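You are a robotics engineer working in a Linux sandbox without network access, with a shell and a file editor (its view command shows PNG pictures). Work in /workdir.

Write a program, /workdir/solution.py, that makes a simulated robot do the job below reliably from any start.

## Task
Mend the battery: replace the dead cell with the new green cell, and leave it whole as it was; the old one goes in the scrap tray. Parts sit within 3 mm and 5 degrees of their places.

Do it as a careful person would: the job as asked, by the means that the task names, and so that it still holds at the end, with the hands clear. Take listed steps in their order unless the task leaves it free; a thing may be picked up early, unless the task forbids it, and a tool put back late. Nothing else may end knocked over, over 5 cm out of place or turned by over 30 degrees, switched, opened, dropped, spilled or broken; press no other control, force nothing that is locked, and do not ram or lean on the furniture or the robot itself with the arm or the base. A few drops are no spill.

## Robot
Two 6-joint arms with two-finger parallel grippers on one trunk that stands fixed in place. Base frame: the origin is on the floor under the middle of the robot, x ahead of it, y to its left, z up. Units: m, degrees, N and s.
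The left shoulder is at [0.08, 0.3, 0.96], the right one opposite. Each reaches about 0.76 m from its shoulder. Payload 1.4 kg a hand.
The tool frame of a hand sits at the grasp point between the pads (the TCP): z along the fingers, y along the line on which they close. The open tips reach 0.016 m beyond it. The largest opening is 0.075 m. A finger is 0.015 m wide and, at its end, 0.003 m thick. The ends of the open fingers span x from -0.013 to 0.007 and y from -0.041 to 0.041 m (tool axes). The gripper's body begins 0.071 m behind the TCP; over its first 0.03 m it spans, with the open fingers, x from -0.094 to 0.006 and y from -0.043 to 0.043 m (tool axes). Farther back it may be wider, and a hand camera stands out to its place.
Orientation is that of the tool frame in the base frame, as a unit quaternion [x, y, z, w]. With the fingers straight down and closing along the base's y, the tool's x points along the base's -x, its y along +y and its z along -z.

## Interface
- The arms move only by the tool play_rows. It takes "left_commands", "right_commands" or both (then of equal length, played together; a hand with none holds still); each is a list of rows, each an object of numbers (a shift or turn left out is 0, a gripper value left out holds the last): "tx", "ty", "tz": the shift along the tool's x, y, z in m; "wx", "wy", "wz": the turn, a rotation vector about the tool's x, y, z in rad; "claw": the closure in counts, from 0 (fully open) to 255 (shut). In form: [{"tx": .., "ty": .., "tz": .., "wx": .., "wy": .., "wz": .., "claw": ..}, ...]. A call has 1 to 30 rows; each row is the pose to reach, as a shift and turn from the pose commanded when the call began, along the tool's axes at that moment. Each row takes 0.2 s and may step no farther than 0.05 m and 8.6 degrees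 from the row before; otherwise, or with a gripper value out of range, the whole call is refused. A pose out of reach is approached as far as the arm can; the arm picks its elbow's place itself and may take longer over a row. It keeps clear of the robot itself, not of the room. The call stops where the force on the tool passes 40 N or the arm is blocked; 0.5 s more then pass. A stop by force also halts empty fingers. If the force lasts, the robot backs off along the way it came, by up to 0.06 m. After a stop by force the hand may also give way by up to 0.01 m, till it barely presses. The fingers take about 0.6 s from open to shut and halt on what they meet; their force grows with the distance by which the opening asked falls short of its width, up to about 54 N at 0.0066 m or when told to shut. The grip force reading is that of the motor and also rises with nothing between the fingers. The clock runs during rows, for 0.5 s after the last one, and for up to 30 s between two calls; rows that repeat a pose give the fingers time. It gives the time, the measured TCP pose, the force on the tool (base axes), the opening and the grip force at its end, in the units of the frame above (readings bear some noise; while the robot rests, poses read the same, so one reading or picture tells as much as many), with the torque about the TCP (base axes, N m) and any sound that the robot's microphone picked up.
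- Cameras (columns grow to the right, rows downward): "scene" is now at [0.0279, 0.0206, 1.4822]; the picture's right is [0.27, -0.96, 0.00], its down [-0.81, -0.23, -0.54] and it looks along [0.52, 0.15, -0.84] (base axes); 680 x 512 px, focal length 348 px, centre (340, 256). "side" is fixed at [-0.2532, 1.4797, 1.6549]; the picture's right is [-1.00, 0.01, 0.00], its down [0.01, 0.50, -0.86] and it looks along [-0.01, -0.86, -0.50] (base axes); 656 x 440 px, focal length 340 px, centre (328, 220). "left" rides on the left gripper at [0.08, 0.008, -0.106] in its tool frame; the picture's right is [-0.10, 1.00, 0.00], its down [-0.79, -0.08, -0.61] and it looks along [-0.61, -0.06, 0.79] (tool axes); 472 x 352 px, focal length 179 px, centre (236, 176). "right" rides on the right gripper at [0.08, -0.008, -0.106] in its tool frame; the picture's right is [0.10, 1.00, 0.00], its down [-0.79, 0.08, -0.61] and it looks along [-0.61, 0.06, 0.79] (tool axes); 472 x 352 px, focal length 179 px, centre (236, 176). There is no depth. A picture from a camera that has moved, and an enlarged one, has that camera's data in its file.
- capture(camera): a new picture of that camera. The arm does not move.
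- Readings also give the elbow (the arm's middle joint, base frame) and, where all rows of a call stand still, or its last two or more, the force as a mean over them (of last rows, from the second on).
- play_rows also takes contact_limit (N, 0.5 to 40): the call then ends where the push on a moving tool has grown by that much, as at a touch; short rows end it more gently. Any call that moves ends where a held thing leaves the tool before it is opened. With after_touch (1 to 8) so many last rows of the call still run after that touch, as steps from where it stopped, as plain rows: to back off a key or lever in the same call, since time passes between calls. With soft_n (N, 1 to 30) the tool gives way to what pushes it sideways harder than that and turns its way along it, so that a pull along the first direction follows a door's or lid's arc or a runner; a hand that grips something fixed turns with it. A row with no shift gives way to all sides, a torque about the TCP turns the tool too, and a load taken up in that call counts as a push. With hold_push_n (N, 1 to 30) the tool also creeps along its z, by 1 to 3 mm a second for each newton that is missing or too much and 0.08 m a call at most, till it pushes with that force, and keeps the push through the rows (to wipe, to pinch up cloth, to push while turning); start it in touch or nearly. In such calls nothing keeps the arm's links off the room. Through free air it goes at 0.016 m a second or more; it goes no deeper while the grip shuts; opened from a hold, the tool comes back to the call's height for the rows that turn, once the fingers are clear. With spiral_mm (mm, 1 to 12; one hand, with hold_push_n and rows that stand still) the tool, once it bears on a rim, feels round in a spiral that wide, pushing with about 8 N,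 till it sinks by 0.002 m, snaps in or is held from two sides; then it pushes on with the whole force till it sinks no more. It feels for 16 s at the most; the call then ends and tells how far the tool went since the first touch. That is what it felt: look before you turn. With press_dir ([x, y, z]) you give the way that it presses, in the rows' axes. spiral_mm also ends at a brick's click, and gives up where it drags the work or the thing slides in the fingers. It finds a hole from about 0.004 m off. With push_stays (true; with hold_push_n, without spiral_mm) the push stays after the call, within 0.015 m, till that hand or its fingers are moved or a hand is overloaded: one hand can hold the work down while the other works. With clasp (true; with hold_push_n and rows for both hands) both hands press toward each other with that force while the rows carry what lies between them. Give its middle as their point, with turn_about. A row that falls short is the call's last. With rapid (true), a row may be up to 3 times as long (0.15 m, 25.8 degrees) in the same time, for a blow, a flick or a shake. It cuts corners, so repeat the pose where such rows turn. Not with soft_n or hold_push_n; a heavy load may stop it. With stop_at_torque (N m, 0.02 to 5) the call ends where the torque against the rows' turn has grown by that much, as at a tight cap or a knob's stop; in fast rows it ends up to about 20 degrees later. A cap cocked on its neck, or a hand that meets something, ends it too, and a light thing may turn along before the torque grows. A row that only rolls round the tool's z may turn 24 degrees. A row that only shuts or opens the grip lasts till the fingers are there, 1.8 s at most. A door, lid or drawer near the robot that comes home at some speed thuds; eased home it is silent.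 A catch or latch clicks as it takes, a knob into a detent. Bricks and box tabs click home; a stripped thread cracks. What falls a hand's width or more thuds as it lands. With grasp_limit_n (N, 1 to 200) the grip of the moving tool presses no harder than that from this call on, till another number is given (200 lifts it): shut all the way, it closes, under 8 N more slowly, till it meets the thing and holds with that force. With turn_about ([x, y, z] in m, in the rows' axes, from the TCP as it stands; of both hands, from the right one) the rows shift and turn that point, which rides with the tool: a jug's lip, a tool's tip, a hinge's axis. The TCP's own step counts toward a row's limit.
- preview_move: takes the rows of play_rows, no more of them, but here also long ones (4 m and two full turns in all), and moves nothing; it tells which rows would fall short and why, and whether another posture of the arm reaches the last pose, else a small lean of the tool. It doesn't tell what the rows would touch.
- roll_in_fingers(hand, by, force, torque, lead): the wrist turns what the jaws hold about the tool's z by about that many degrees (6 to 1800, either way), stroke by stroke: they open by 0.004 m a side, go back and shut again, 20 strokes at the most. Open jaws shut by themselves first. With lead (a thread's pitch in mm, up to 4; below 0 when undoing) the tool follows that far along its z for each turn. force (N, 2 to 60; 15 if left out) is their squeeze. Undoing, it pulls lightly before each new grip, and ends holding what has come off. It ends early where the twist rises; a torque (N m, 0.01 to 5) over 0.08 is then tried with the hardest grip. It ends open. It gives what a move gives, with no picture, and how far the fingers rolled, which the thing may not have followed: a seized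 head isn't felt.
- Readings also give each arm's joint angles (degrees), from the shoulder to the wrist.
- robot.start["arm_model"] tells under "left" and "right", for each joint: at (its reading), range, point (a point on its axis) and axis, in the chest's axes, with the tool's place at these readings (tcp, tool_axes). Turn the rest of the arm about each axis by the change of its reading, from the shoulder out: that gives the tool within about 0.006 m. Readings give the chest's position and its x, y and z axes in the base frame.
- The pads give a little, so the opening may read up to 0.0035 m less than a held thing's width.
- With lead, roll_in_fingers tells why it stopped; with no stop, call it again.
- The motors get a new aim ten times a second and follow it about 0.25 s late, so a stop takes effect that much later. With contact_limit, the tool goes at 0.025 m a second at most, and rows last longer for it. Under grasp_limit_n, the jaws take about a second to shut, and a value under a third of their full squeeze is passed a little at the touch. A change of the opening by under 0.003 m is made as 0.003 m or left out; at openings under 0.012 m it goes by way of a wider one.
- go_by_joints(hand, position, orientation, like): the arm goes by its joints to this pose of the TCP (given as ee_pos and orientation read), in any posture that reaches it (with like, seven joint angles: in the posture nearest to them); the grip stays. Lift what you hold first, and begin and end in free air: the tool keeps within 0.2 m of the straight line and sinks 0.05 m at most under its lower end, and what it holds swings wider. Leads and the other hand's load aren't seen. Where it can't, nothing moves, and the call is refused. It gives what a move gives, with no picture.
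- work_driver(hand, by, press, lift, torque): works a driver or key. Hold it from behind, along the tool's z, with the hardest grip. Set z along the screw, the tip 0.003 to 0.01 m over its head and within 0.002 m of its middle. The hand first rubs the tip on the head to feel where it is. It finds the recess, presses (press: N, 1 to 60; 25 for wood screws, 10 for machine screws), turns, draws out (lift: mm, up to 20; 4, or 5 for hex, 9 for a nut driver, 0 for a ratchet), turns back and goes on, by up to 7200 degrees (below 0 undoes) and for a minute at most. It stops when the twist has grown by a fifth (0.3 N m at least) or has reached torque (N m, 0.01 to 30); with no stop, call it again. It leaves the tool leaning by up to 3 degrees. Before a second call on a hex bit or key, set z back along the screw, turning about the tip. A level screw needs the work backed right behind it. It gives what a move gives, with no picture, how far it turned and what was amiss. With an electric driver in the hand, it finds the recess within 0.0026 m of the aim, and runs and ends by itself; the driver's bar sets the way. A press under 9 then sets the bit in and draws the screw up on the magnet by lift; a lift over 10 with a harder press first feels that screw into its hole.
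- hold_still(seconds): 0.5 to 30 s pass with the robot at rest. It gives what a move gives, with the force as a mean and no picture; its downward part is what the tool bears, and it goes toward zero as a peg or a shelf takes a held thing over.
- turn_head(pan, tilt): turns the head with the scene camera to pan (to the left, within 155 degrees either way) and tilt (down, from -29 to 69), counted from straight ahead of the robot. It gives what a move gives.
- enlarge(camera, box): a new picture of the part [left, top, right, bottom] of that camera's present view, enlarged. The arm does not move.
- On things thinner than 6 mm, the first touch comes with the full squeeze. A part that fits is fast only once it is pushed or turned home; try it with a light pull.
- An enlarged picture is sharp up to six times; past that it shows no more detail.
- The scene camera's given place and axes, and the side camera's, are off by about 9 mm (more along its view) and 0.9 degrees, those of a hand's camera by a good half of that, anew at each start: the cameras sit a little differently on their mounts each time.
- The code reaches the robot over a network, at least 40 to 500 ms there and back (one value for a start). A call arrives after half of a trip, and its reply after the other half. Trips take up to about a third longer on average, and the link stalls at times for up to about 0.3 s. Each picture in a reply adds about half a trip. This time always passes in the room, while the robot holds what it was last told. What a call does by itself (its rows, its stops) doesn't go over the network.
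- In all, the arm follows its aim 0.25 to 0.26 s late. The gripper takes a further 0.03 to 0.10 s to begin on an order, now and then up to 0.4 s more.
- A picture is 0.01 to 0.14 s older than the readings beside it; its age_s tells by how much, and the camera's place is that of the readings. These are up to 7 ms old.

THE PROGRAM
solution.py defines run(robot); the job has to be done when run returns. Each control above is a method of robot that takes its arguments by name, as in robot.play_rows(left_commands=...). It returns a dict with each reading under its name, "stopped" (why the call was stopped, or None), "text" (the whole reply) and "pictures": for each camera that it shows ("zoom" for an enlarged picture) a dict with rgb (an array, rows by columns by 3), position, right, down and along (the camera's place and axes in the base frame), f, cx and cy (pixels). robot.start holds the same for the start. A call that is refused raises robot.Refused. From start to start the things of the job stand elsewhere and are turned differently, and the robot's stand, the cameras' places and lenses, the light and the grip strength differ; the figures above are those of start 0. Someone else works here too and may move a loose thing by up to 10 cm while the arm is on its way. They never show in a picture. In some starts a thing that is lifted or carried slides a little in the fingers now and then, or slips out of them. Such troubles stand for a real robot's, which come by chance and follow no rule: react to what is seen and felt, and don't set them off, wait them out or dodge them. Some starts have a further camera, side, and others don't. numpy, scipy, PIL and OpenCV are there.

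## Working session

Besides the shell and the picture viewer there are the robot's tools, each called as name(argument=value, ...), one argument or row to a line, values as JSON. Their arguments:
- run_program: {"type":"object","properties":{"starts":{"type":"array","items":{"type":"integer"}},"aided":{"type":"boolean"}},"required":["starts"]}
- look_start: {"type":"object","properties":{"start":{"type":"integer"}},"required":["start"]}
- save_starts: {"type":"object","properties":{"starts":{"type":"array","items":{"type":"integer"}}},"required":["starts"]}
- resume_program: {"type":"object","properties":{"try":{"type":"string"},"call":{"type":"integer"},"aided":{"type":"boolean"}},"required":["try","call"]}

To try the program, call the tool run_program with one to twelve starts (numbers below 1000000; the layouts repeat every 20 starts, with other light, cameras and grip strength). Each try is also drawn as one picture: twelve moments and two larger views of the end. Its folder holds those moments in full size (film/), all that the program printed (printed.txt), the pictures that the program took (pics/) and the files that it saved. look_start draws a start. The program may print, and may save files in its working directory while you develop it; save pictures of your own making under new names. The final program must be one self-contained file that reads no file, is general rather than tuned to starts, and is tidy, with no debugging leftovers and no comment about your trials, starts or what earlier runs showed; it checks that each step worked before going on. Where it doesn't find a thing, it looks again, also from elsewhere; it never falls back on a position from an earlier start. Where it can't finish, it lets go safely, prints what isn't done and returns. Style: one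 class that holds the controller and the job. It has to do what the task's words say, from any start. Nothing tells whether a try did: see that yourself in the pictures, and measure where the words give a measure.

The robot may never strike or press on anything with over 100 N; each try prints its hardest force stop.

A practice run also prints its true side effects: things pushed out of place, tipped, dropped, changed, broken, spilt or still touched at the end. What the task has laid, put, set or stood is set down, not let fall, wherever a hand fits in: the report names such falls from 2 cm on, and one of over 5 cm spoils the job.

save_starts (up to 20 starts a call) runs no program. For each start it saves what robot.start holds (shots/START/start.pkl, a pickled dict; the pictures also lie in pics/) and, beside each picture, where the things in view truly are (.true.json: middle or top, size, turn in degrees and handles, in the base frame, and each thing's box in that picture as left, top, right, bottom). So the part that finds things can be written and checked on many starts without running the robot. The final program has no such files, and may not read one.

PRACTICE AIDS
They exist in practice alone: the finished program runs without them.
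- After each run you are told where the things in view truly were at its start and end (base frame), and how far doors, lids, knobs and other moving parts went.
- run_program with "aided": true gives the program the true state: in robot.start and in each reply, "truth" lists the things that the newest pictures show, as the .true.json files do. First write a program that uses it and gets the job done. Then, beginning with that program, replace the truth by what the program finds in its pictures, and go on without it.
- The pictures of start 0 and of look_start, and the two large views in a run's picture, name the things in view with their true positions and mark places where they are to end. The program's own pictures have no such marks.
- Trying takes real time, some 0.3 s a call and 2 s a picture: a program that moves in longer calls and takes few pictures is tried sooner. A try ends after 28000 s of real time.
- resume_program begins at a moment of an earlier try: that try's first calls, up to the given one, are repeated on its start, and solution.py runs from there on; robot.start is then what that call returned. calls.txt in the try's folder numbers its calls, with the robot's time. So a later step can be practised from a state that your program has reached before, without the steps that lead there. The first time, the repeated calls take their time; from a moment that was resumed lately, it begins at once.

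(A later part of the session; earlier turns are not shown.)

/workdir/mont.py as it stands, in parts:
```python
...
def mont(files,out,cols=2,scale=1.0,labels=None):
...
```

```bash
cd /workdir && cat src/c_plan.py src/d_move.py
```

```text
    # ------------------------------------------------------------ planning

    def chart(self, view):
        """Lowers the map of clutter wherever this view shows free space."""
        self.clutter = np.minimum(self.clutter, clutter_in(view, self.known_things(), self.trunk))

    def bench_top(self):
        """The part of the map where the bench is seen to be free of clutter, specks left out."""
        return widen(widen(self.clutter > 0, 2) == 0, 2) > 0

    def heights(self, without=()):
        """How high everything but these things stands on the map; between the robot and the bench lies nothing."""
        heights, bench = self.clutter.copy(), MAP[self.bench_top()]
        if len(bench):
            heights[shadow_of(np.vstack([bench, corners_of([self.trunk])])) & ~shadow_of(bench)] = 0
        standing = [thing for thing in self.known_things()
                    if not (thing in without or thing.parent in without or self.holder_of(self.whole_of(thing)))]
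        for body in standing + [self.trunk]:
            for solid in body.solids:
                corners = body.p + solid.corners @ body.R.T
                heights = np.maximum(heights, shadow_of(corners) * (corners[:, 2].max() - TABLE_Z))
        return heights

    def maps(self, without):
        """The heights, widened by three margins: the first has to be kept, the others should be."""
        heights = self.heights(without)
        return [widen(heights, margin / MAP_STEP) for margin in (0.004, 0.012, 0.024)]

    def spots_for(self, thing, gap, yaws=range(-180, 180, 15), spacing=4):
        """Poses for a thing on free bench, with this gap all round. Roomy ones with a short, low way there cost least."""
        heights = self.heights([thing])
        room = MAP_STEP * distance_transform_edt(self.bench_top() & (heights == 0))
        low, high = points_of(thing.solids).min(0), points_of(thing.solids).max(0)
        middles = MAP[::spacing, ::spacing][room[::spacing, ::spacing] > high[1] + gap] + thing.rest * UP
        p, R = np.repeat(middles, len(yaws), 0), np.tile(about_z(np.array(yaws)), (len(middles), 1, 1))
        spine, swing = np.linspace(low[0] + 0.6 * high[1], high[0] - 0.6 * high[1], 15), wrap(yaw_of(R) - yaw_of(thing.R))

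        def under(share):
            along = about_z(yaw_of(thing.R) + share * swing)[:, None, :, 0]
            return map_index((thing.p + share * (p - thing.p))[:, None] + spine[:, None] * along)

        spare, heights = room[under(1)].min(1) - high[1], widen(heights, (high[1] + 0.015) / MAP_STEP)
        hurdle = np.max([heights[under(share)].max(1) for share in np.arange(0.15, 1, 0.15)], 0)
        cost = (np.linalg.norm(p - thing.p, axis=1) / 0.1 + np.abs(swing) / 60 + np.maximum(hurdle - 0.04, 0) / 0.02
                + (np.maximum(gap + 0.025 - spare, 0) / 0.015) ** 2)
        return SimpleNamespace(p=p[spare > gap], R=R[spare > gap], cost=cost[spare > gap])

    def spots_in_tray(self, cell):
        """Poses for a cell on the tray's floor, level or with one end a little raised."""
        x, y, yaw, tilt = np.array(list(product(np.linspace(-0.03, 0.03, 5), (-0.012, 0, 0.012), range(0, 360, 15),
                                                (0, -12, 12)))).T
        R = Rot.from_euler("ZY", np.c_[yaw, tilt], degrees=True).as_matrix()
        corners = points_of(cell.solids) @ np.swapaxes(R, 1, 2)
        p = np.c_[x, y, 0.004 - corners[..., 2].min(1)]
        spare = (TRAY_INSIDE - np.abs(p[:, None] + corners)[..., :2]).min((1, 2))
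        cost = np.abs(tilt) / 12 + (np.maximum(0.015 - spare, 0) / 0.008) ** 2
        fits = spare > 0.005
        return SimpleNamespace(p=self.tray.p + p[fits] @ self.tray.R.T, R=self.tray.R @ R[fits], cost=cost[fits])

    def in_tray(self, cell):
        return cell.parent is None and (np.abs((cell.p - self.tray.p) @ self.tray.R) < np.r_[TRAY_INSIDE, 0.022]).all()

    @staticmethod
    def grasp_on(part, arm, along=0.0, lean=20, heading=0, side=0, origin=(0, 0, 0)):
        """A way to hold a part across: the tool's pose in its axes, or in the shell's if it sits at that origin."""
        axes = poise(heading, lean, side)
        return SimpleNamespace(arm=arm, at=np.add(origin, [along, 0, part.waist]) - part.pinch * axes[:, 2], axes=axes,
                               opening=part.opening, breadth=part.breadth,
                               cost=(lean / 20 - 1) ** 2 + abs(side) / 3 + 0.5 * (arm.hand == "right"))

    def grasps_on(self, thing):
        """All ways to hold a thing. The battery is held by the outermost part that is fast in it."""
        if thing is self.shell:
            handles = [part for part in (self.cover, self.strip) if part.fast][:1]
            return [self.grasp_on(part, self.left, 0, lean, heading, side, part.seat[0]) for part in handles
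                    for lean, heading, side in product((10, 20, 30), (0, 180), (0, -6, 6))]
        leans = (-14, -7, 0, 10, 20, 28, 35) if thing.rest else (0, 10, 20, 30)
        return [self.grasp_on(thing, arm, 0, lean, heading) for arm, lean, heading in product(self.arms, leans, (0, 180))]

    def press_grasp(self):
        """The right hand's pose in the shell's axes as its shut fingertips hold the connector down."""
        axes = poise(90, 20, 27)
        return SimpleNamespace(arm=self.right, at=PRESS_SPOT - 0.016 * axes[:, 2], axes=axes, opening=0.0, cost=0.0)

    def toil(self, grasp, p, R, maps):
        """The cost of a grasp at each of these poses of the thing: it grows near joint limits and other things."""
        arm, p, R = grasp.arm, p + R @ grasp.at, R @ grasp.axes
        cost = np.full(len(p), np.inf)
        near = np.flatnonzero(np.linalg.norm(p - 0.19 * R[..., 2] - arm.chain.points[1], axis=1) < 0.62)
        hits = headroom(maps, hand_cloud(grasp.opening), p[near], R[near]) < 0
        near, hits = near[~hits[0]], hits[:, ~hits[0]]
        if len(near):
            angles, short = self.angles_for(arm, p[near], R[near])
            room = np.degrees(np.minimum(angles - arm.chain.limits[0], arm.chain.limits[1] - angles)).min(1)
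            cost[near] = np.where((short < 0.001) & (room > 5), hits.sum(0) + (np.maximum(30 - room, 0) / 12) ** 2, np.inf)
        return cost

    def work_cost(self, p, R):
        """The cost of all the work on the battery at each of these poses of it."""
        duties = [self.press_grasp()] if self.strip.fast else []
        duties += [self.grasp_on(part, self.left, *part.pull, origin=part.seat[0]) for part in (self.cover, self.strip) if part.fast]
        duties += [self.grasp_on(part, self.left, origin=part.seat[0]) for part in (self.cover, self.cells[0], self.cells[-1])]
        maps, cost = self.maps([self.shell]), np.zeros(len(p))
        for duty in duties:
            open_ = np.isfinite(cost)
            cost[open_] += self.toil(duty, p[open_], R[open_], maps) * (1.5 if duty.arm is self.right else 0.5)
        return cost

    def parking_cost(self, p, R):
        """The cost of laying the next part aside, were the battery at this pose."""
        part, before = self.cover if self.cover.fast else self.strip, self.snapshot()
        self.put(self.shell, None, p, R, LYING)
        spots = self.spots_for(part, 0.02)
        cost = spots.cost + self.toil(self.grasp_on(part, self.left, *part.pull), spots.p, spots.R, self.maps([part]))
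        self.restore(before)
        return 0.6 * cost.min(initial=np.inf)

    def work_spots(self):
        """Some well spread poses for the battery where both hands can work on it."""
        spots = self.spots_for(self.shell, 0.012, yaw_of(self.shell.R) + np.arange(-70, 71, 10), 3)
        cost, best = spots.cost + self.work_cost(spots.p, spots.R), []
        for i in np.argsort(cost)[:np.isfinite(cost).sum()]:
            if len(best) < 16 and all(np.linalg.norm(spots.p[i] - spots.p[j]) > 0.04 for j in best):
                best.append(i)
        return SimpleNamespace(p=spots.p[best], R=spots.R[best],
                               cost=cost[best] + [self.parking_cost(spots.p[i], spots.R[i]) for i in best])

    def grasp_costs(self, thing, grasps):
        """What it costs to take a thing in each of these grasps, where it is now."""
        maps = self.maps([self.whole_of(thing)])
        return np.array([grasp.cost + self.toil(grasp, thing.p[None], thing.R[None], maps)[0] for grasp in grasps])

    def plan(self, thing, goals):
        """The best grasp for taking a thing to one of the goals: (grasp, p, R, True).

        Where no grasp suits both ends, the pose is a stop on the bench, from where another one does: (..., False).
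        """
        arm, grasps = self.holder_of(thing), self.grasps_on(thing)
        there = self.maps([thing] + getattr(goals, "within", []))
        if arm:
            grasps = [SimpleNamespace(**{**vars(arm.grasp), "at": -thing.at @ thing.axes, "axes": thing.axes.T})] + grasps
            first = np.r_[0.0, np.full(len(grasps) - 1, np.inf)]
        else:
            first = self.grasp_costs(thing, grasps)
        if not np.isfinite(first).any() or not len(goals.p):
            raise RuntimeError(f"there is no room to move the {thing.name}")
        last = np.array([goals.cost + self.toil(grasp, goals.p, goals.R, there) if np.isfinite(cost) or thing is not self.shell
                         else np.full(len(goals.p), np.inf) for grasp, cost in zip(grasps, first)])
        total = first[:, None] + last
        if total.min() > 6 and thing is not self.shell:
            stops, there = self.spots_for(thing, 0.025, range(-180, 180, 30), 9), self.maps([thing])
            stay = np.array([self.toil(grasp, stops.p, stops.R, there) for grasp in grasps])
            onward = stay + np.array([grasp.cost for grasp in grasps])[:, None] + last.min(1, keepdims=True)
            detour = 4 + first[:, None] + stay + 0.4 * stops.cost + onward.min(0)
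            if detour.min(initial=np.inf) < total.min():
                best, stop = np.unravel_index(np.argmin(detour), detour.shape)
                return grasps[best], stops.p[stop], stops.R[stop], False
        if not np.isfinite(total.min()):
            raise RuntimeError(f"no hand can take the {thing.name} where it has to go")
        best, goal = np.unravel_index(np.argmin(total), total.shape)
        return grasps[best], goals.p[goal], goals.R[goal], True

    # ------------------------------------------------------------ moving

    def angles_for(self, arm, p, R):
        """The joint readings at which the tool truly has this pose (or poses), and how far they fall short."""
        axes = R @ arm.tool.axes.T
        angles, short = inverse(arm.chain, p - axes @ arm.tool.at - arm.base.p, axes)
        return angles - arm.joints.errors, short

    def play(self, arm, rows, **options):
        """Plays rows, and checks that they ran through and that what the hand held is still in it."""
        reply = self.note(self.robot.play_rows(**{arm.hand + "_commands": rows}, **options))
        load = self.load_of(arm)
        if load and arm.width < arm.grasp.breadth - 0.007:
            self.lay(load, load.p, yaw_of(load.R))
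            load.known = False
            raise RuntimeError(f"the {load.name} slipped out of the fingers")
        if reply["stopped"]:
            raise RuntimeError(f"the {arm.hand} arm was stopped: {reply['stopped']}")

    def move(self, arm, p, R=None, step=0.025):
        """Takes the tool toward a pose along a straight line, as far as it reaches."""
        angles = self.angles_for(arm, p, arm.tool.R if R is None else R)[0]
        shift, swing = forward(arm.chain, angles)[0] - arm.p, angles - arm.joints.angles
        turning = np.degrees(abs(swing[0]) + abs(swing[1:4].sum()) + np.abs(swing[4:]).sum())
        count = int(np.ceil(max(np.linalg.norm(shift) / step, turning / 7.5, 1)))
        shares = np.arange(1, min(count, 30) + 1)[:, None] / count
        axes = forward(arm.chain, arm.joints.angles + shares * swing)[1]
        self.play(arm, [dict(zip(("tx", "ty", "tz", "wx", "wy", "wz"), row.tolist()))
                        for row in np.c_[shares * shift @ arm.R, turn_of(arm.R.T @ axes)]])
        if count > 30:
            self.move(arm, p, R, step)

    def settle(self, arm, p, R, within, step=0.025):
        """Moves till the readings say that the tool is there, in spite of the joints' friction."""
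        for _ in range(4):
            self.move(arm, p, R, step)
            error = np.linalg.norm(np.r_[arm.tool.p - p, 0.06 * turn_of(R.T @ arm.tool.R)])
            if error < within:
                return
        if error > within + 0.004:
            raise RuntimeError(f"the {arm.hand} hand does not get to its place")

    def travel(self, arm, p, R):
        """Takes the tool and its load to a pose: up, across and down, no higher than what lies between calls for."""
        cloud, load, start = hand_cloud(arm.width), self.load_of(arm), arm.tool.p
        for part in self.parts_of(load) if load else []:
            cloud = np.vstack([cloud, (part.p + cloud_of(part.solids, 0.015) @ part.R.T - start) @ arm.tool.R])
        shares = np.linspace(0, 1, 40)[:, None]
        swing = self.angles_for(arm, p, R)[0] - arm.joints.angles
        axes = forward(arm.chain, arm.joints.angles + arm.joints.errors + shares * swing)[1]
        maps, ways = self.maps([])[1:2], []
        for level in np.arange(min(start[2], p[2], 0.97), 0.975, 0.008):
            a, b = np.maximum(start, [-9, -9, level]), np.maximum(p, [-9, -9, level])
            ways.append((min(headroom(maps, cloud, a + shares * (b - a), axes).min(), 0.016), -level, a, b))
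        _, _, a, b = max(ways, key=lambda way: way[:2])
        if a[2] > start[2] + 0.003:
            self.move(arm, a)
        if b[2] > p[2] + 0.003:
            self.move(arm, b, R)
        self.move(arm, p, R)

    def rise(self, arm, by, step=0.01):
        self.move(arm, arm.tool.p + by * UP, step=step)

    def carry(self, thing, p, R, how, **options):
        """Takes a held thing to a pose in one of the ways above."""
        axes = R @ thing.axes.T
        how(self.holder_of(thing), p - axes @ thing.at, axes, **options)

    def grip(self, arm, opening):
        self.play(arm, [{"claw": claw_for(opening)}] * 2)

    def push_down(self, arm, force, **options):
        self.play(arm, [{}] * 8, hold_push_n=force, press_dir=(-UP @ arm.R).tolist(), **options)

    def parked(self, arm):
        return np.linalg.norm(arm.tool.p - PARKS[arm.hand][0]) < 0.04

    def park(self, *arms):
        for arm in arms:
            if not self.parked(arm):
                self.travel(arm, *PARKS[arm.hand])

    # ------------------------------------------------------------ handling

    def clasp(self, thing, grasp):
        """Shuts the fingers on a thing, after two looks at it on the way down."""
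        arm, whole = grasp.arm, self.whole_of(thing)

        def pose(above):
            return thing.p + thing.R @ grasp.at + above * UP, thing.R @ grasp.axes

        self.grip(arm, grasp.opening)
        self.travel(arm, *pose(0.06))
        if not arm.aligned:
            self.align_eye(arm, whole)
        self.look([whole], arm)
        self.settle(arm, *pose(0.022), 0.003)
        self.look([whole], arm)
        self.settle(arm, *pose(0), 0.0018, step=0.008)
        arm.grasp = SimpleNamespace(**{**vars(grasp), "at": (arm.tool.p - thing.p) @ thing.R * [1, 0, 1]})
        self.grip(arm, 0)
        if not -0.005 < arm.width - grasp.breadth < 0.004:
            raise RuntimeError(f"the fingers did not close on the {thing.name}")

    def take_hold(self, thing, arm):
        """From now on the thing goes with the hand, squared up between its fingers."""
        R = arm.tool.R @ arm.grasp.axes.T
        self.put(thing, arm.tool, arm.tool.p - R @ arm.grasp.at, R, HELD)
        thing.fast = False

    def pick_up(self, thing, grasp):
        self.park(*[arm for arm in self.arms if arm is not grasp.arm])
        self.clasp(thing, grasp)
        self.take_hold(thing, grasp.arm)
        self.rise(grasp.arm, 0.022, step=0.003)
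        self.look([thing], grasp.arm)

    def let_go(self, arm):
        """Opens the fingers, and draws them up clear of what they held."""
        self.grip(arm, arm.grasp.opening)
        arm.grasp = None
        self.rise(arm, 0.055)

    def set_down(self, thing, p, R):
        """Carries a held thing to a pose on the bench or in the tray, lets go of it there and looks at it."""
        arm = self.holder_of(thing)
        self.carry(thing, p + 0.02 * UP, R, self.travel)
        self.carry(thing, p + 0.008 * UP, R, self.move, step=0.006)
        self.carry(thing, p - 0.003 * UP, R, self.move, step=0.004)
        if thing.p[2] > p[2] + 0.002:
            self.carry(thing, p - 0.003 * UP, R, self.move, step=0.004)
        self.lay(thing, thing.p, yaw_of(thing.R))
        self.let_go(arm)
        self.look([thing], arm)

    def fetch(self, thing, goals):
        """Gets a thing into a hand that can take it to one of the goals, and returns that goal."""
        for _ in range(3):
            grasp, p, R, direct = self.plan(thing, goals)
            if not self.holder_of(thing):
                self.pick_up(thing, grasp)
            if direct:
                return p, R
            self.set_down(thing, p, R)
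        raise RuntimeError(f"the {thing.name} does not come to lie the right way")

    def set_aside(self, thing):
        self.set_down(thing, *self.fetch(thing, self.spots_for(thing, 0.02)))
```

```bash
cd /workdir && cat src/e_job.py dbg.py dbg2.py x3.py mk.sh dv.py t12.py
```

```text
    # ------------------------------------------------------------ the steps of the job

    def survey(self):
        """Finds the things, sets the left hand's camera right and maps the bench."""
        self.park(*self.arms)
        if not self.shell.known:
            self.find(self.shell)
        if not self.left.aligned:
            way = unit((self.shell.p - self.left.chain.points[0]) * [1, 1, 0])
            self.travel(self.left, self.shell.p - 0.06 * way + 0.13 * UP, poise(np.degrees(np.arctan2(way[1], way[0])), 10))
            self.align_eye(self.left, self.shell)
            self.chart(self.look([self.shell], self.left)[1])
        for thing in (self.tray, self.new_cell):
            if not thing.known:
                self.find(thing)
        self.park(*self.arms)
        self.chart(self.shoot("left"))
        self.chart(self.shoot("scene", bench_grid(MAP.mean((0, 1)), 0.3, 0.3, TABLE_Z).reshape(-1, 3)))
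        self.home = SimpleNamespace(p=self.shell.p[None], R=self.shell.R[None], cost=np.zeros(1))

    def free_new_cell(self):
        """Lays the new cell in the open if it is hard to get at, before other things are put down round it."""
        cell = self.new_cell
        if self.holder_of(cell) or self.grasp_costs(cell, self.grasps_on(cell)).min() > 2:
            self.set_aside(cell)

    def bring_battery(self):
        """Moves the battery to where both hands can work on it, unless it lies well enough."""
        spots, p, R = self.work_spots(), self.shell.p, self.shell.R
        here = self.work_cost(p[None], R[None])[0] + self.parking_cost(p, R)
        if self.holder_of(self.shell) or not here < spots.cost.min(initial=np.inf) + 3:
            self.set_down(self.shell, *self.fetch(self.shell, spots))

    def pull_off(self, part):
        """Pulls a part out of its catches with the left hand, while the right one holds the shell down."""
        press, grasp = self.press_grasp(), self.grasp_on(part, self.left, *part.pull)

        def press_pose(above):
            return self.shell.p + self.shell.R @ press.at + above * UP, self.shell.R @ press.axes

        self.park(self.left)
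        self.grip(self.right, 0.04)
        self.travel(self.right, *press_pose(0.07))
        if not self.right.aligned:
            self.align_eye(self.right, self.shell)
        self.look([self.shell], self.right)
        self.grip(self.right, 0)
        self.clasp(part, grasp)
        self.settle(self.right, *press_pose(0.006), 0.0025)
        self.push_down(self.right, 22, push_stays=True)
        self.sounds, start = "", self.left.tool.p
        try:
            for _ in range(2):
                if "pop" not in self.sounds:
                    self.rise(self.left, 0.015, step=0.002)
        finally:
            if "pop" in self.sounds:
                self.take_hold(part, self.left)
        if part.fast:
            self.move(self.left, start, step=0.003)
            raise RuntimeError(f"the {part.name} did not come off")
        self.rise(self.right, 0.04)
        self.park(self.right)
        self.rise(self.left, 0.03)
        self.look([part, self.shell], self.left)

    def take_off(self, part):
        """Takes the cover or the strip off the battery and lays it aside."""
        if part.fast:
            self.bring_battery()
            self.pull_off(part)
        if part.parent:
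            self.set_aside(part)

    def scrap_dead_cell(self):
        if not self.dead_cell:
            self.park(*self.arms)
            self.sort_cells(self.look([self.shell]))
        cell = self.dead_cell
        if not self.in_tray(cell):
            p, R = self.fetch(cell, self.spots_in_tray(cell))
            arm = self.holder_of(cell)
            spot, axes = (p - self.tray.p) @ self.tray.R, self.tray.R.T @ R
            self.carry(cell, p + 0.04 * UP, R, self.travel)
            self.look([cell, self.tray], arm)
            self.set_down(cell, self.tray.p + self.tray.R @ spot, self.tray.R @ axes)
        if not self.in_tray(cell):
            raise RuntimeError("the dead cell is not in the tray")

    def seat(self, part):
        """Brings a held part in line over its seat and lowers it in. Tells whether it went home."""
        arm = self.holder_of(part)
        for _ in range(6):
            self.carry(part, *self.seat_of(part, part.hover), self.move, step=0.008)
            self.look([part, self.shell], arm)
            off = self.off_seat(part)
            if np.abs(off[:, :2]).max() < 0.001 and np.ptp(off[:, 2]) < 0.003:
                break
        self.sounds = ""
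        for above in np.arange(part.hover - 0.004, -0.0055, -0.004):
            self.carry(part, *self.seat_of(part, above), self.move, step=0.002)
        for force in (20, 30) if part.pull else ():
            if "snap" not in self.sounds:
                self.push_down(arm, force)
        if part.pull:
            return "snap" in self.sounds
        self.look([part, self.shell], arm)
        return np.abs(self.off_seat(part)).max() < 0.0025

    def put_in(self, part):
        """Puts a part into its seat; the strip and the cover have to snap home."""
        if not part.fast:
            p, R = self.seat_of(part)
            self.fetch(part, SimpleNamespace(p=p[None], R=R[None], cost=np.zeros(1), within=[self.shell]))
            arm = self.holder_of(part)
            self.carry(part, *self.seat_of(part, 0.04), self.travel)
            self.look([part, self.shell], arm)
            if not any(self.seat(part) for _ in range(3)):
                raise RuntimeError(f"the {part.name} does not go home")
            self.put(part, self.shell, *self.seat_of(part), LOOSE)
            part.fast = bool(part.pull)
            self.let_go(arm)
            self.look([part, self.shell], arm)
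            if np.abs(self.off_seat(part)).max() > 0.0025:
                raise RuntimeError(f"the {part.name} does not sit in its place")
            self.put(part, self.shell, *self.seat_of(part), SEATED)

    def put_battery_back(self):
        away = np.linalg.norm(self.shell.p - self.home.p[0]) > 0.02 or np.linalg.norm(turn_of(self.shell.R.T @ self.home.R[0])) > 0.15
        if away or self.holder_of(self.shell):
            self.set_down(self.shell, *self.fetch(self.shell, self.home))

    def finish(self):
        """Takes the hands clear and looks the work over."""
        self.park(*self.arms)
        self.look([self.shell, self.cover])
        self.look([self.tray, self.dead_cell])
        self.scrap_dead_cell()
        self.park(*self.arms)

    def recover(self):
        """After a step that failed: frees the hands of what they did not lift, and finds what has gone astray."""
        for arm in self.arms[::-1]:
            load = self.load_of(arm)
            if load:
                self.grip(arm, 0)
            elif arm.grasp:
                self.let_go(arm)
            elif arm.tool.p[2] < TABLE_Z + 0.07:
                self.rise(arm, 0.05)
        for thing in self.things:
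            thing.known |= thing.fast
            if thing.seen and not thing.known and not self.holder_of(thing):
                self.find(thing)
        for thing in self.things:
            if self.holder_of(thing) and not thing.known:
                thing.known = True
                self.set_aside(thing)

    def persist(self, step):
        """Tries a step a few times, putting things right in between, and tells whether it worked."""
        for attempt in range(7):
            try:
                if attempt:
                    self.recover()
                step()
                return True
            except (RuntimeError, self.robot.Refused) as trouble:
                print(f"Trouble: {trouble}")
        return False

    def mend(self):
        steps = [("finding the things", self.survey),
                 ("getting at the new cell", self.free_new_cell),
                 ("taking the cover off", lambda: self.take_off(self.cover)),
                 ("taking the clamp strip off", lambda: self.take_off(self.strip)),
                 ("putting the dead cell in the scrap tray", self.scrap_dead_cell),
                 ("putting the new cell in", lambda: self.put_in(self.new_cell)),
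                 ("fitting the clamp strip", lambda: self.put_in(self.strip)),
                 ("fitting the cover", lambda: self.put_in(self.cover)),
                 ("putting the battery back in its place", self.put_battery_back),
                 ("the last check", self.finish)]
        for number, (_, step) in enumerate(steps):
            if not self.persist(step):
                print("Not done: " + "; ".join(name for name, _ in steps[number:]))
                return
        print("The battery is mended, and the dead cell is in the scrap tray.")

from PIL import Image
np.set_printoptions(suppress=True,linewidth=200)
def rv(R): return np.degrees(turn_of(R)).round(2)
def mm(v): return (np.asarray(v)*1000).round(1)
def draw(view,edges=(),scale=1,wire=()):
    im=np.clip(view.rgb,0,255).astype(np.uint8)
    im=(255*(im/255.)**0.7).astype(np.uint8)
    im=cv2.resize(im,None,fx=scale,fy=scale,interpolation=cv2.INTER_CUBIC)
    S=lambda p:tuple(int(round(x)) for x in np.clip((p+0.5)*scale-0.5,-9999,9999))
    for b in wire:
        for s in b.solids:
            for p,q,_,_ in s.creases:
                W=b.p+np.array([p,q])@b.R.T
                if ((W-view.camera.p)@view.camera.R[:,2]).min()<0.02: continue
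                uv=project(view,W); cv2.line(im,S(uv[0]),S(uv[1]),(255,255,0),1)
    for e in edges:
        if e.view is not view: continue
        P=project(view,e.body.p+e.local@e.body.R.T)
        for p,g in zip(P,e.good): cv2.circle(im,S(p),1,(0,255,255) if g else (255,0,255),-1)
    return Image.fromarray(im)

import pickle,time
class Dbg(BatteryMender):
    def __init__(s,robot):
        s.nfit=0; s.truth={}; s.ncall=0; s.quiet=False
        super().__init__(robot)
    def note(s,r):
        s.ncall+=1
        for t in r.get('truth') or []:
            if 'centre' in t: s.truth[t['name']]=t
        if r.get('stopped') or r.get('heard'): s.say('   !!',r.get('stopped'),r.get('heard'))
        return super().note(r)
    def say(s,*a):
        with open('log.txt','a') as f: print(f'[{s.ncall} {s.reading["t"]}]',*a,file=f)
    def fit(s,views,things,reach,guess=None):
        s.nfit+=1
        st={k:v for k,v in vars(s).items() if k in('frames','things','cov','trunk','arms','left','right','shell','cover','strip','cells','new_cell','tray','dead_cell','cameras')}
        pickle.dump((st,[SimpleNamespace(**{**vars(v),'rgb':None}) for v in views],things,reach,guess),open(f'fit{s.nfit:03d}.pkl','wb'))
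        e=super().fit(views,things,reach,guess)
        for i,v in enumerate(views): draw(v,e).save(f'fit{s.nfit:03d}_{i}.jpg',quality=85)
        def d(t):
            own=[x for x in e if x.body in s.parts_of(t)]
            if not own: return t.name+':none'
            g=np.concatenate([x.good for x in own]); a=np.concatenate([x.across for x in own])
            return f'{t.name}:{s.score(t,e):.2f}({g.sum()}/{len(g)},{g[a].sum()}/{a.sum()})'
        s.say(f'  fit{s.nfit} r{reach*1000:.0f}',' '.join(d(t) for t in things))
        return e
    def shoot(s,camera,points=None):
        v=super().shoot(camera,points); v.file=s.ncall; v.gain=s.gains[camera]; return v
    def state(s):
        s.say('   state',[(t.name,mm(t.p).tolist(),round(float(yaw_of(t.R)),1)) for t in s.things if t.known and t.parent is not s.shell])
    def dump(s,name):
        r=s.robot; s.robot=None; pickle.dump(vars(s),open(name,'wb')); s.robot=r
    def plan(s,thing,goals):
        t0=time.process_time(); g,p,R,d=super().plan(thing,goals)
        s.say('plan',thing.name,g.arm.hand,'lean',round(float(np.degrees(np.arcsin(g.axes[0,2])))),'flip' if g.axes[1,1]<0 else '','->',mm(p),round(float(yaw_of(R))),'tilt',round(float(np.degrees(np.arcsin(R[2,0])))),d,f'{time.process_time()-t0:.1f}s')
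        return g,p,R,d
    def look(s,things,arm=None):
        v=super().look(things,arm)
        for t in things:
            if s.holder_of(t): s.say('     in hand',t.name,mm(-t.at@t.axes-s.holder_of(t).grasp.at),rv(s.holder_of(t).grasp.axes@t.axes))
            if t is not s.shell and s.shell in things and t is not s.tray: s.say('     off seat',t.name,mm(s.off_seat(t)).tolist())
        return v
    def persist(s,step):
        ok=super().persist(step); s.say('== step done',ok); s.state()
        if step==s.survey: s.dump('state.pkl')
        return ok
    def recover(s):
        s.say('RECOVER'); super().recover(); s.state()
    def play(s,arm,rows,**o):
        try: super().play(arm,rows,**o)
        finally:
            r=s.reading; s.say('       play',arm.hand,len(rows),list(o),'p',mm(arm.tool.p),'F',r[arm.hand+'_force'],'w',arm.width)
for _n in ('survey','bring_battery','pull_off','clasp','set_down','seat','put_in','find','travel','sort_cells'):
    def _w(n):
        def f(s,*a,**k):
            if n!='travel': s.say(n,*[x.name for x in a if hasattr(x,'name')])
            try: return getattr(BatteryMender,n)(s,*a,**k)
            except RuntimeError as e:
                s.say('FAIL in',n,e); raise
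        return f
    setattr(Dbg,_n,_w(_n))
def run(robot):
    x=Dbg(robot)
    try: x.mend()
    finally: x.dump('state_end.pkl')
#!/bin/bash
cat src/*.py dbg.py dbg2.py $1 > solution.py
"""offline helpers"""
import pickle,json,glob,sys,time
import numpy as np,cv2
from PIL import Image
from mont import mont
def build(extra=''):
    src=''.join(open('/workdir/src/'+f).read() for f in sorted(__import__('os').listdir('/workdir/src')) if f.endswith('.py'))
    return src+extra
exec(build())
exec(open('/workdir/dbg.py').read())
def load(path):
    d=json.load(open(path.replace('.png','.json'))); d={k:np.array(v) if isinstance(v,list) else v for k,v in d.items()}
    d['rgb']=np.array(Image.open(path).convert('RGB')); return d
def truth_of(s):
    T={}
    for f in glob.glob(f'/workdir/shots/{s}/pics/*.true.json'):
        for t in json.load(open(f))['things']:
            if 'centre' in t: T[t['name']]=t
    return T
def state(path):
    m=BatteryMender.__new__(BatteryMender); vars(m).update(pickle.load(open(path,'rb'))); return m
def refit(run,n,fresh=False):
    st,views,things,reach,guess=pickle.load(open(f'{run}/fit{n:03d}.pkl','rb'))
    m=BatteryMender.__new__(BatteryMender); vars(m).update(st)
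    if fresh:
        m.tray.solids=tray_shape(); m.strip.solids=strip_shape(); m.cover.solids=cover_shape(); m.shell.solids=shell_shape()
        for c in m.cells+[m.new_cell]: c.solids=cell_shape(c.solids[0].colour)
    for v in views: v.rgb=(load(glob.glob(f'{run}/pics/{v.file:03d}_*.png')[0])['rgb']*v.gain).astype(np.float32)
    return m,views,things,reach,guess
def mapim(m,extra=()):
    H=m.heights(); im=cv2.applyColorMap((np.sqrt(H/0.3)*255).clip(0,255).astype(np.uint8),cv2.COLORMAP_TURBO)[...,::-1].copy(); im[m.bench_top()&(H==0)]=(200,200,200)
    im=cv2.resize(im,None,fx=3,fy=3,interpolation=cv2.INTER_NEAREST)
    for t,p,R,c in extra:
        P=p+points_of(t.solids)@R.T; q=((P[:,:2]-MAP[0,0,:2])/MAP_STEP*3+1)[:,::-1]
        cv2.polylines(im,[cv2.convexHull(q.astype(np.int32))],True,c,2)
    return Image.fromarray(im[::-1,::-1]).crop((60,130,660,640))
from dv import *
def desc(g,p,R,d): return f"{g.arm.hand[0]} lean {np.degrees(np.arcsin(g.axes[0,2])):.0f}{' flip' if g.axes[1,1]<0 else ''} -> {p[:2].round(2)} {yaw_of(R):.0f} tilt {np.degrees(np.arcsin(R[2,0])):.0f} {d}"
ims=[];labs=[]
for run in sys.argv[1:]:
    m=state(run+'/state.pkl'); t0=time.time(); ex=[]; base=None; print('==',run)
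    if not m.tray.known: continue
    m0=state(run+'/state.pkl')
    for t in m.things: t.known=True
    m.clutter[:]=np.where((m.clutter>0.02)&(MAP[...,0]<0.185)&(MAP[...,1]<0.4),0.016,m.clutter)
    try:
        c=m.new_cell; k=m.grasp_costs(c,m.grasps_on(c)).min(); print(' cell cost',k.round(1))
        if k>2: r=m.plan(c,m.spots_for(c,0.02)); print('  aside',desc(*r)); m.lay(c,r[1],yaw_of(r[2])); ex.append((c,r[1],r[2],(0,140,0)))
        sp=m.work_spots(); here=m.work_cost(m.shell.p[None],m.shell.R[None])[0]+m.parking_cost(m.shell.p,m.shell.R); print(' here',round(here,1),'best',sp.cost.round(1))
        if not here<sp.cost.min(initial=np.inf)+3:
            r=m.plan(m.shell,sp); print(' battery',desc(*r)); m.lay(m.shell,r[1],yaw_of(r[2])); ex.append((m.shell,r[1],r[2],(0,0,0))); print('  work cost',m.work_cost(m.shell.p[None],m.shell.R[None]).round(1))
        for part,c in ((m.cover,(255,0,255)),(m.strip,(255,255,255))):
            g=m.grasp_on(part,m.left,*part.pull); m.left.grasp=g; T=(part.p+part.R@g.at+0.05*UP,part.R@g.axes)
            part.parent=m.left.tool; part.at=-g.at@g.axes; part.axes=g.axes.T; part.p=part.p+0.05*UP; part.fast=False; part.known=True
            r=m.plan(part,m.spots_for(part,0.02)); print(' ',part.name,desc(*r)); m.lay(part,r[1],yaw_of(r[2])); ex.append((part,r[1],r[2],c))
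        D=m.dead_cell=m.cells[1]; m.new_cell.seat=D.seat
        for i in range(3):
            r=m.plan(D,m.spots_in_tray(D)); print('  dead',desc(*r)); m.lay(D,r[1],yaw_of(r[2])); D.known=True; ex.append((D,r[1],r[2],(120,60,0)))
            if r[3]: break
        for part in (m.new_cell,m.strip,m.cover):
            for i in range(3):
                p,R=m.seat_of(part); r=m.plan(part,SimpleNamespace(p=p[None],R=R[None],cost=np.zeros(1),within=[m.shell])); print('  in',part.name,desc(*r))
                if r[3]: m.put(part,m.shell,p,R,SEATED); part.fast=True; break
                m.lay(part,r[1],yaw_of(r[2])); ex.append((part,r[1],r[2],(0,140,0)))
        print('  home',desc(*m.plan(m.shell,m.home)),f'{time.time()-t0:.0f}s')
    except RuntimeError as e: print('  FAIL',e)
    ims.append(mapim(m0,ex)); labs.append(run[-7:])
mont(ims,'v/a.png',4,0.75,labs)
```

```bash
cd /workdir && ls runs/019_start7 | head -20; ls runs/019_start7/film; grep -v "play " runs/019_start7/log.txt | cut -c1-220 | head -130
```

```text
calls.txt
film
film.png
fit001.pkl
fit001_0.jpg
fit002.pkl
fit002_0.jpg
fit003.pkl
fit003_0.jpg
fit004.pkl
fit004_0.jpg
fit004_1.jpg
fit005.pkl
fit005_0.jpg
fit006.pkl
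fit006_0.jpg
fit007.pkl
fit007_0.jpg
fit008.pkl
fit008_0.jpg
00_0s.png
01_21s.png
02_46s.png
03_63s.png
04_80s.png
05_105s.png
06_126s.png
07_161s.png
08_195s.png
09_230s.png
10_293s.png
11_328s.png
[1 0.0] survey
[7 7.9] find battery
[9 7.9]   fit1 r12 battery:0.74(252/297,42/71)
[10 7.9]   fit2 r12 battery:0.97(300/305,81/83)
[14 15.1]   fit3 r12 battery:0.97(101/102,22/22)
[16 15.1]   fit4 r4 battery:0.98(373/378,104/105)
[16 15.1] find scrap tray
[20 21.1]   fit5 r12 scrap tray:0.79(92/116,48/48)
[21 21.1]   fit6 r12 scrap tray:0.33(37/114,16/48)
[22 21.1]   fit7 r12 scrap tray:0.26(32/114,9/48)
[23 21.1]   fit8 r12 scrap tray:0.34(39/117,19/48)
[23 21.1] find new cell
[25 21.1]   fit9 r12 new cell:0.87(90/100,35/43)
[27 21.1] == step done True
[27 21.1]    state [('battery', [519.8, 193.4, 740.0], -55.1), ('new cell', [492.6, 105.3, 748.2], -49.2), ('scrap tray', [601.4, -107.2, 740.0], -43.7)]
[27 21.1] == step done True
[27 21.1]    state [('battery', [519.8, 193.4, 740.0], -55.1), ('new cell', [492.6, 105.3, 748.2], -49.2), ('scrap tray', [601.4, -107.2, 740.0], -43.7)]
[27 21.1] bring_battery
[27 21.1] plan battery left lean 20  -> [418. 190. 740.] -95 tilt 0 True 0.3s
[27 21.1] clasp battery
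[31 31.6]   fit10 r4 battery:0.95(353/374,82/84)
[35 34.4]   fit11 r4 battery:0.93(329/348,79/87)
[40 40.4]   fit12 r4 battery:0.80(244/324,84/89)
[40 40.4]      in hand battery [0.  0.  0.9] [-0.27  0.26 -0.06]
[40 40.4] set_down battery
[49 51.2]   fit13 r4 battery:0.84(286/330,67/84)
[49 51.2] pull_off cover
[53 60.8]   fit14 r12 battery:0.89(86/95,16/17)
[55 60.8]   fit15 r4 battery:0.97(366/377,76/77)
[56 63.2] clasp cover
[60 69.2]   fit16 r4 battery:0.88(263/290,54/63)
[63 70.9]   fit17 r4 battery:0.79(256/297,43/61)
[67 76.0]    !! stopped in row 2 (right hand): the force on the tool passed its limit at 46 N (the readings are from after the stop) (hand on the other arm); the commanded pose is now the measured one None
[67 77.2] FAIL in pull_off the right arm was stopped: stopped in row 2 (right hand): the force on the tool passed its limit at 46 N (the readings are from after the stop) (hand on the other arm); the commanded pose is no
[67 77.2] RECOVER
[70 82.2]    state [('battery', [422.2, 190.1, 739.9], -95.5), ('new cell', [496.2, 108.4, 748.3], -49.4), ('scrap tray', [603.5, -104.6, 740.0], -44.1)]
[70 82.2] bring_battery
[70 82.2] pull_off cover
[75 91.0]   fit18 r4 battery:0.41(297/375,13/77)
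[75 91.0]   fit19 r12 battery:0.92(361/382,77/86)
[76 93.0] clasp cover
[80 98.8]   fit20 r4 battery:0.88(271/299,60/71)
[83 100.5]   fit21 r4 battery:0.77(268/316,48/71)
[88 107.2]    !! None pop
[93 115.7]   fit22 r4 cover:0.71(178/241,38/57) battery:0.33(119/198,7/53)
[93 115.7]   fit23 r12 cover:0.72(184/241,39/58) battery:0.62(146/197,25/54)
[93 115.7]      in hand cover [ 0.2  0.1 -0.4] [ 0.16 -0.2   0.07]
[93 115.7]      off seat cover [[6.9, 0.1, 43.1], [6.9, -4.6, 43.3]]
[93 115.7] plan cover left lean 30  -> [558. 146. 740.] -75 tilt 0 True 1.0s
[93 115.7] set_down cover
[102 127.6]   fit24 r4 cover:0.66(292/348,36/79)
[102 127.6] == step done True
[102 127.6]    state [('battery', [425.8, 204.8, 739.9], -94.9), ('cover', [560.0, 144.7, 740.0], -74.8), ('new cell', [496.3, 108.8, 748.3], -49.4), ('scrap tray', [603.6, -104.2, 739.9], -44.1)]
[102 127.6] bring_battery
[102 127.6] pull_off clamp strip
[107 140.9]   fit25 r4 battery:0.75(492/619,73/106)
[108 142.9] clasp clamp strip
[112 148.9]   fit26 r4 battery:0.78(515/621,70/96)
[115 150.6]   fit27 r4 battery:0.75(441/563,69/97)
[122 159.1]    !! None pop
[128 168.4]   fit28 r4 clamp strip:0.79(100/132,10/11) battery:0.14(155/409,4/163)
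[128 168.4]   fit29 r12 clamp strip:0.82(107/131,9/10) battery:0.62(277/409,79/162)
[128 168.4]      in hand clamp strip [1.6 1.  0.9] [ 2.04 -0.46 -0.17]
[128 168.4]      off seat clamp strip [[10.2, -5.6, 40.3], [10.1, -7.9, 41.7]]
[128 168.4] plan clamp strip left lean 18  -> [366. 338. 740.] -90 tilt 0 True 1.4s
[128 168.4] set_down clamp strip
[135 179.8]   fit30 r4 clamp strip:0.92(185/189,12/13)
[135 179.8] == step done True
[135 179.8]    state [('battery', [431.7, 216.2, 739.9], -94.3), ('cover', [559.8, 145.0, 740.0], -74.7), ('clamp strip', [366.1, 335.7, 740.0], -90.3), ('new cell', [496.2, 109.0, 748.3], -49.4), ('scrap tray', [603.6, 
[137 184.7]   fit31 r4 battery:0.67(330/449,82/156)
[137 184.7] sort_cells
[137 184.7] plan dead cell left lean 35  -> [ 603.5 -103.9  759.6] -44 tilt 12 True 0.7s
[137 184.7] clasp dead cell
[141 191.7]   fit32 r4 battery:0.81(504/588,128/180)
[144 193.4]   fit33 r4 battery:0.75(478/573,88/138)
[149 198.9]   fit34 r4 dead cell:0.49(44/88,18/37)
[149 198.9]   fit35 r12 dead cell:0.51(46/88,18/37)
[149 198.9]      in hand dead cell [0.1 0.1 0.5] [ 0.   -0.33  0.28]
[153 206.5]   fit36 r4 dead cell:0.17(2/18,0/2) scrap tray:0.52(64/124,35/51)
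[153 206.5]   fit37 r12 dead cell:0.25(3/17,1/2) scrap tray:0.71(89/125,46/54)
[153 206.5] RECOVER
[154 208.3] plan dead cell left lean 35  -> [510.    2.  749.2] -45 tilt 0 True 4.7s
[154 208.3] set_down dead cell
[162 222.4]   fit38 r4 dead cell:0.75(89/110,25/39)
[162 222.4]    state [('battery', [431.5, 216.3, 739.9], -94.3), ('cover', [559.5, 145.1, 740.0], -74.7), ('clamp strip', [365.8, 335.9, 740.0], -90.3), ('dead cell', [510.9, 0.3, 750.4], -45.6), ('new cell', [495.9, 109
[162 222.4] plan dead cell left lean 35  -> [ 603.3 -103.8  759.6] -44 tilt 12 True 1.1s
[162 222.4] clasp dead cell
[166 226.1]   fit39 r4 dead cell:0.77(95/117,31/45)
[170 228.6]   fit40 r4 dead cell:0.44(42/67,4/17)
[170 228.6]   fit41 r12 dead cell:0.61(48/74,12/22)
[176 234.9]   fit42 r4 dead cell:0.50(16/31,6/12)
[176 234.9]      in hand dead cell [-0.2  0.1  0.7] [-0.    0.21  0.29]
[180 238.2]   fit43 r4 dead cell:0.12(1/18,0/2) scrap tray:0.66(83/126,38/54)
[180 238.2]   fit44 r12 dead cell:0.12(1/17,0/2) scrap tray:0.70(87/123,46/53)
[180 238.2] RECOVER
[181 240.1] plan dead cell left lean 35  -> [494.  -14.  749.2] -45 tilt 0 True 6.3s
[181 240.1] set_down dead cell
[189 255.8]   fit45 r4 dead cell:0.54(72/106,12/34)
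[189 255.8]    state [('battery', [431.5, 216.3, 739.9], -94.3), ('cover', [559.5, 145.1, 740.0], -74.7), ('clamp strip', [365.8, 335.9, 740.0], -90.3), ('dead cell', [495.8, -14.7, 748.9], -45.1), ('new cell', [495.9, 1
[189 255.8] plan dead cell right lean 35  -> [ 603.2 -103.7  753.2] -14 tilt 0 True 1.0s
[190 262.5] clasp dead cell
[194 267.8]   fit46 r4 dead cell:0.48(67/109,11/38)
[194 267.8]   fit47 r12 dead cell:0.74(91/115,25/38)
[198 270.3]   fit48 r4 dead cell:0.23(37/59,0/13)
[198 270.3]   fit49 r12 dead cell:0.65(44/57,7/14)
[203 275.9]   fit50 r4 dead cell:0.21(6/22,0/6)
[203 275.9]   fit51 r12 dead cell:0.23(7/22,0/6)
[203 275.9] RECOVER
[204 277.6] plan dead cell right lean 35  -> [478.  -14.  749.2] -45 tilt 0 True 6.0s
[204 277.6] set_down dead cell
[211 290.5]   fit52 r4 dead cell:0.51(64/100,9/27)
[211 290.5]    state [('battery', [431.5, 216.5, 739.9], -94.3), ('cover', [559.5, 145.3, 740.0], -74.7), ('clamp strip', [365.8, 336.1, 740.0], -90.3), ('dead cell', [478.7, -14.4, 749.9], -44.3), ('new cell', [495.9, 1
[211 290.5] plan dead cell right lean 28  -> [ 603.4 -103.5  753.2] -14 tilt 0 True 1.0s
[211 290.5] clasp dead cell
[215 294.5]   fit53 r4 dead cell:0.56(80/117,13/34)
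[219 297.0]   fit54 r4 dead cell:0.72(60/74,12/20)
[224 302.4]   fit55 r4 dead cell:0.73(42/52,12/20)
[224 302.4]      in hand dead cell [-0.1  0.  -1. ] [ 0.03 -3.95  0.01]
[228 307.0]   fit56 r4 dead cell:0.10(1/18,0/8) scrap tray:0.37(27/73,15/34)
[228 307.0]   fit57 r12 dead cell:0.10(1/18,0/8) scrap tray:0.36(27/73,15/35)
[228 307.0] RECOVER
[229 308.8] find scrap tray
[231 308.8]   fit58 r12 scrap tray:0.00(14/82,14/44)
[232 308.8]   fit59 r12 scrap tray:0.48(26/55,11/35)
[233 308.8]   fit60 r12 scrap tray:0.09(9/86,1/32)
[234 308.8]   fit61 r12 scrap tray:0.70(26/35,15/15)
[234 308.8] plan dead cell right lean 24  -> [494.  -30.  749.2] -15 tilt 0 True 5.7s
[234 308.8] set_down dead cell
[236 317.5]    !! stopped in row 5 (right hand): the arm was blocked (hand on something outside); the commanded pose is now the measured one None
[236 319.8] FAIL in travel the right arm was stopped: stopped in row 5 (right hand): the arm was blocked (hand on something outside); the commanded pose is now the measured one
```

```bash
cd /workdir && cat mont.py; ls runs; ls runs/019_start16 | grep -v fit
```

```text
import sys
from PIL import Image, ImageDraw
def mont(files,out,cols=2,scale=1.0,labels=None):
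    ims=[Image.open(f).convert('RGB') if isinstance(f,str) else f for f in files]
    ims=[i.resize((int(i.width*scale),int(i.height*scale)),Image.LANCZOS) for i in ims]
    w=max(i.width for i in ims);h=max(i.height for i in ims)
    rows=(len(ims)+cols-1)//cols
    M=Image.new('RGB',(w*cols,h*rows))
    for k,i in enumerate(ims):
        M.paste(i,((k%cols)*w,(k//cols)*h))
        ImageDraw.Draw(M).text(((k%cols)*w+3,(k//cols)*h+3),labels[k] if labels else (files[k][-34:] if isinstance(files[k],str) else str(k)),fill=(255,255,0))
    M.save(out)
if __name__=='__main__':
    mont(sys.argv[4:],sys.argv[1],int(sys.argv[2]),float(sys.argv[3]))
002_start0
003_start0
004_start0
005_start3
006_start3
007_start3
008_start3
009_start3
010_start3
011_start3
012_start3
013_start3
014_start14
014_start3
014_start6
015_start3
016_start3
017_start16
017_start3
018_start11
018_start12
018_start13
018_start14
018_start17
018_start19
018_start2
018_start5
018_start7
018_start8
019_start16
019_start7
calls.txt
film
film.png
log.txt
pics
printed.txt
solution.py
state.pkl
state_end.pkl
```

```bash
cd /workdir && grep "^\[\(5[0-9]\|6[0-9]\|7[0-9]\|8[0-9]\|9[0-3]\) " runs/019_start7/log.txt | cut -c1-160; python3 -c "
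from mont import mont
r='runs/019_start7/'
mont([r+'film/03_63s.png',r+'film/04_80s.png',r+'film/05_105s.png',r+'fit017_0.jpg'],'v/a.png',2,1.0)"
```

```text
[50 56.3]        play left 19 [] p [220.8 440.3 971.4] F [-0.9, -1.4, -0.9] w 0.075
[51 57.6]        play right 2 [] p [ 239.1 -181.   959.6] F [0.1, -0.2, -0.3] w 0.04
[52 60.8]        play right 13 [] p [397.6  42.7 843.3] F [-1.7, -1.8, 0.9] w 0.04
[53 60.8]   fit14 r12 battery:0.89(86/95,16/17)
[55 60.8]   fit15 r4 battery:0.97(366/377,76/77)
[56 63.2]        play right 2 [] p [400.8  51.8 856. ] F [-0.8, -1.2, -0.8] w 0.0
[56 63.2] clasp cover
[57 64.3]        play left 2 [] p [223.1 442.3 971.7] F [0.1, 0.1, -0.4] w 0.075
[58 69.2]        play left 21 [] p [413.4 106.2 829.1] F [-2.0, 1.4, 0.1] w 0.075
[60 69.2]   fit16 r4 battery:0.88(263/290,54/63)
[61 70.9]        play left 2 [] p [415.2 103.2 795. ] F [-0.5, 0.1, 1.7] w 0.075
[63 70.9]   fit17 r4 battery:0.79(256/297,43/61)
[64 72.8]        play left 3 [] p [412.4 104.6 772.4] F [-0.8, 0.4, 1.7] w 0.075
[65 74.6]        play left 2 [] p [413.6 104.9 772.2] F [-2.3, 0.2, 0.7] w 0.0492
[66 76.0]        play right 4 [] p [400.8  60.3 797.3] F [-7.8, -16.7, 24.4] w 0.0
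[67 76.0]    !! stopped in row 2 (right hand): the force on the tool passed its limit at 46 N (the readings are from after the stop) (hand on the other arm); th
[67 77.2]        play right 2 [] p [398.5  62.6 798.3] F [-2.0, -4.9, 7.1] w 0.0
[67 77.2] FAIL in pull_off the right arm was stopped: stopped in row 2 (right hand): the force on the tool passed its limit at 46 N (the readings are from after
[67 77.2] RECOVER
[68 79.0]        play right 5 [] p [399.9  59.5 838.2] F [1.6, 0.3, -1.3] w 0.0
[69 80.3]        play left 2 [] p [416.4 109.2 772.4] F [1.2, 0.4, 0.4] w 0.075
[70 82.2]        play left 6 [] p [415.7 108.9 825.6] F [1.6, 0.1, -1.5] w 0.075
[70 82.2]    state [('battery', [422.2, 190.1, 739.9], -95.5), ('new cell', [496.2, 108.4, 748.3], -49.4), ('scrap tray', [603.5, -104.6, 740.0], -44.1)]
[70 82.2] bring_battery
[70 82.2] pull_off cover
[71 88.8]        play left 21 [] p [221.7 437.6 968.6] F [-1.0, -1.0, 0.1] w 0.075
[72 90.1]        play right 2 [] p [399.9  59.9 839.1] F [1.4, 0.1, 0.8] w 0.04
[73 91.0]        play right 1 [] p [402.8  47.  842.8] F [-0.9, -0.7, 0.2] w 0.04
[75 91.0]   fit18 r4 battery:0.41(297/375,13/77)
[75 91.0]   fit19 r12 battery:0.92(361/382,77/86)
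[76 93.0]        play right 2 [] p [401.9  46.8 842.5] F [0.5, -0.5, 0.6] w 0.0
[76 93.0] clasp cover
[77 94.1]        play left 2 [] p [222.  438.2 969. ] F [-0.4, 0.0, 0.6] w 0.075
[78 98.8]        play left 20 [] p [415.4 115.6 831.5] F [-1.8, 0.0, -0.3] w 0.075
[80 98.8]   fit20 r4 battery:0.88(271/299,60/71)
[81 100.5]        play left 2 [] p [418.  110.9 795.1] F [-0.2, -0.1, 1.1] w 0.075
[83 100.5]   fit21 r4 battery:0.77(268/316,48/71)
[84 102.5]        play left 3 [] p [415.6 110.7 773.5] F [0.4, -0.2, 0.4] w 0.075
[85 103.7]        play left 2 [] p [416.1 110.5 772.8] F [-0.7, 0.6, 1.9] w 0.0492
[86 105.0]        play right 3 [] p [405.8  51.1 777.8] F [-0.6, -0.3, 1.0] w 0.0
[87 107.2]        play right 8 ['hold_push_n', 'press_dir', 'push_stays'] p [408.3  55.9 771. ] F [-5.2, -9.2, 20.3] w 0.0
[88 107.2]    !! None pop
[88 109.5]        play left 8 [] p [415.6 114.1 785.1] F [0.8, 3.8, -2.8] w 0.0492
[89 111.0]        play right 4 [] p [406.9  54.2 791.4] F [-0.8, -0.5, -1.0] w 0.0
[90 114.5]        play right 14 [] p [ 241.  -181.7  960.2] F [0.9, -0.4, -0.3] w 0.0
[91 115.7]        play left 3 [] p [414.6 111.3 816.5] F [0.0, 0.2, -1.4] w 0.0492
[93 115.7]   fit22 r4 cover:0.71(178/241,38/57) battery:0.33(119/198,7/53)
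[93 115.7]   fit23 r12 cover:0.72(184/241,39/58) battery:0.62(146/197,25/54)
[93 115.7]      in hand cover [ 0.2  0.1 -0.4] [ 0.16 -0.2   0.07]
[93 115.7]      off seat cover [[6.9, 0.1, 43.1], [6.9, -4.6, 43.3]]
[93 115.7] plan cover left lean 30  -> [558. 146. 740.] -75 tilt 0 True 1.0s
[93 115.7] set_down cover
```

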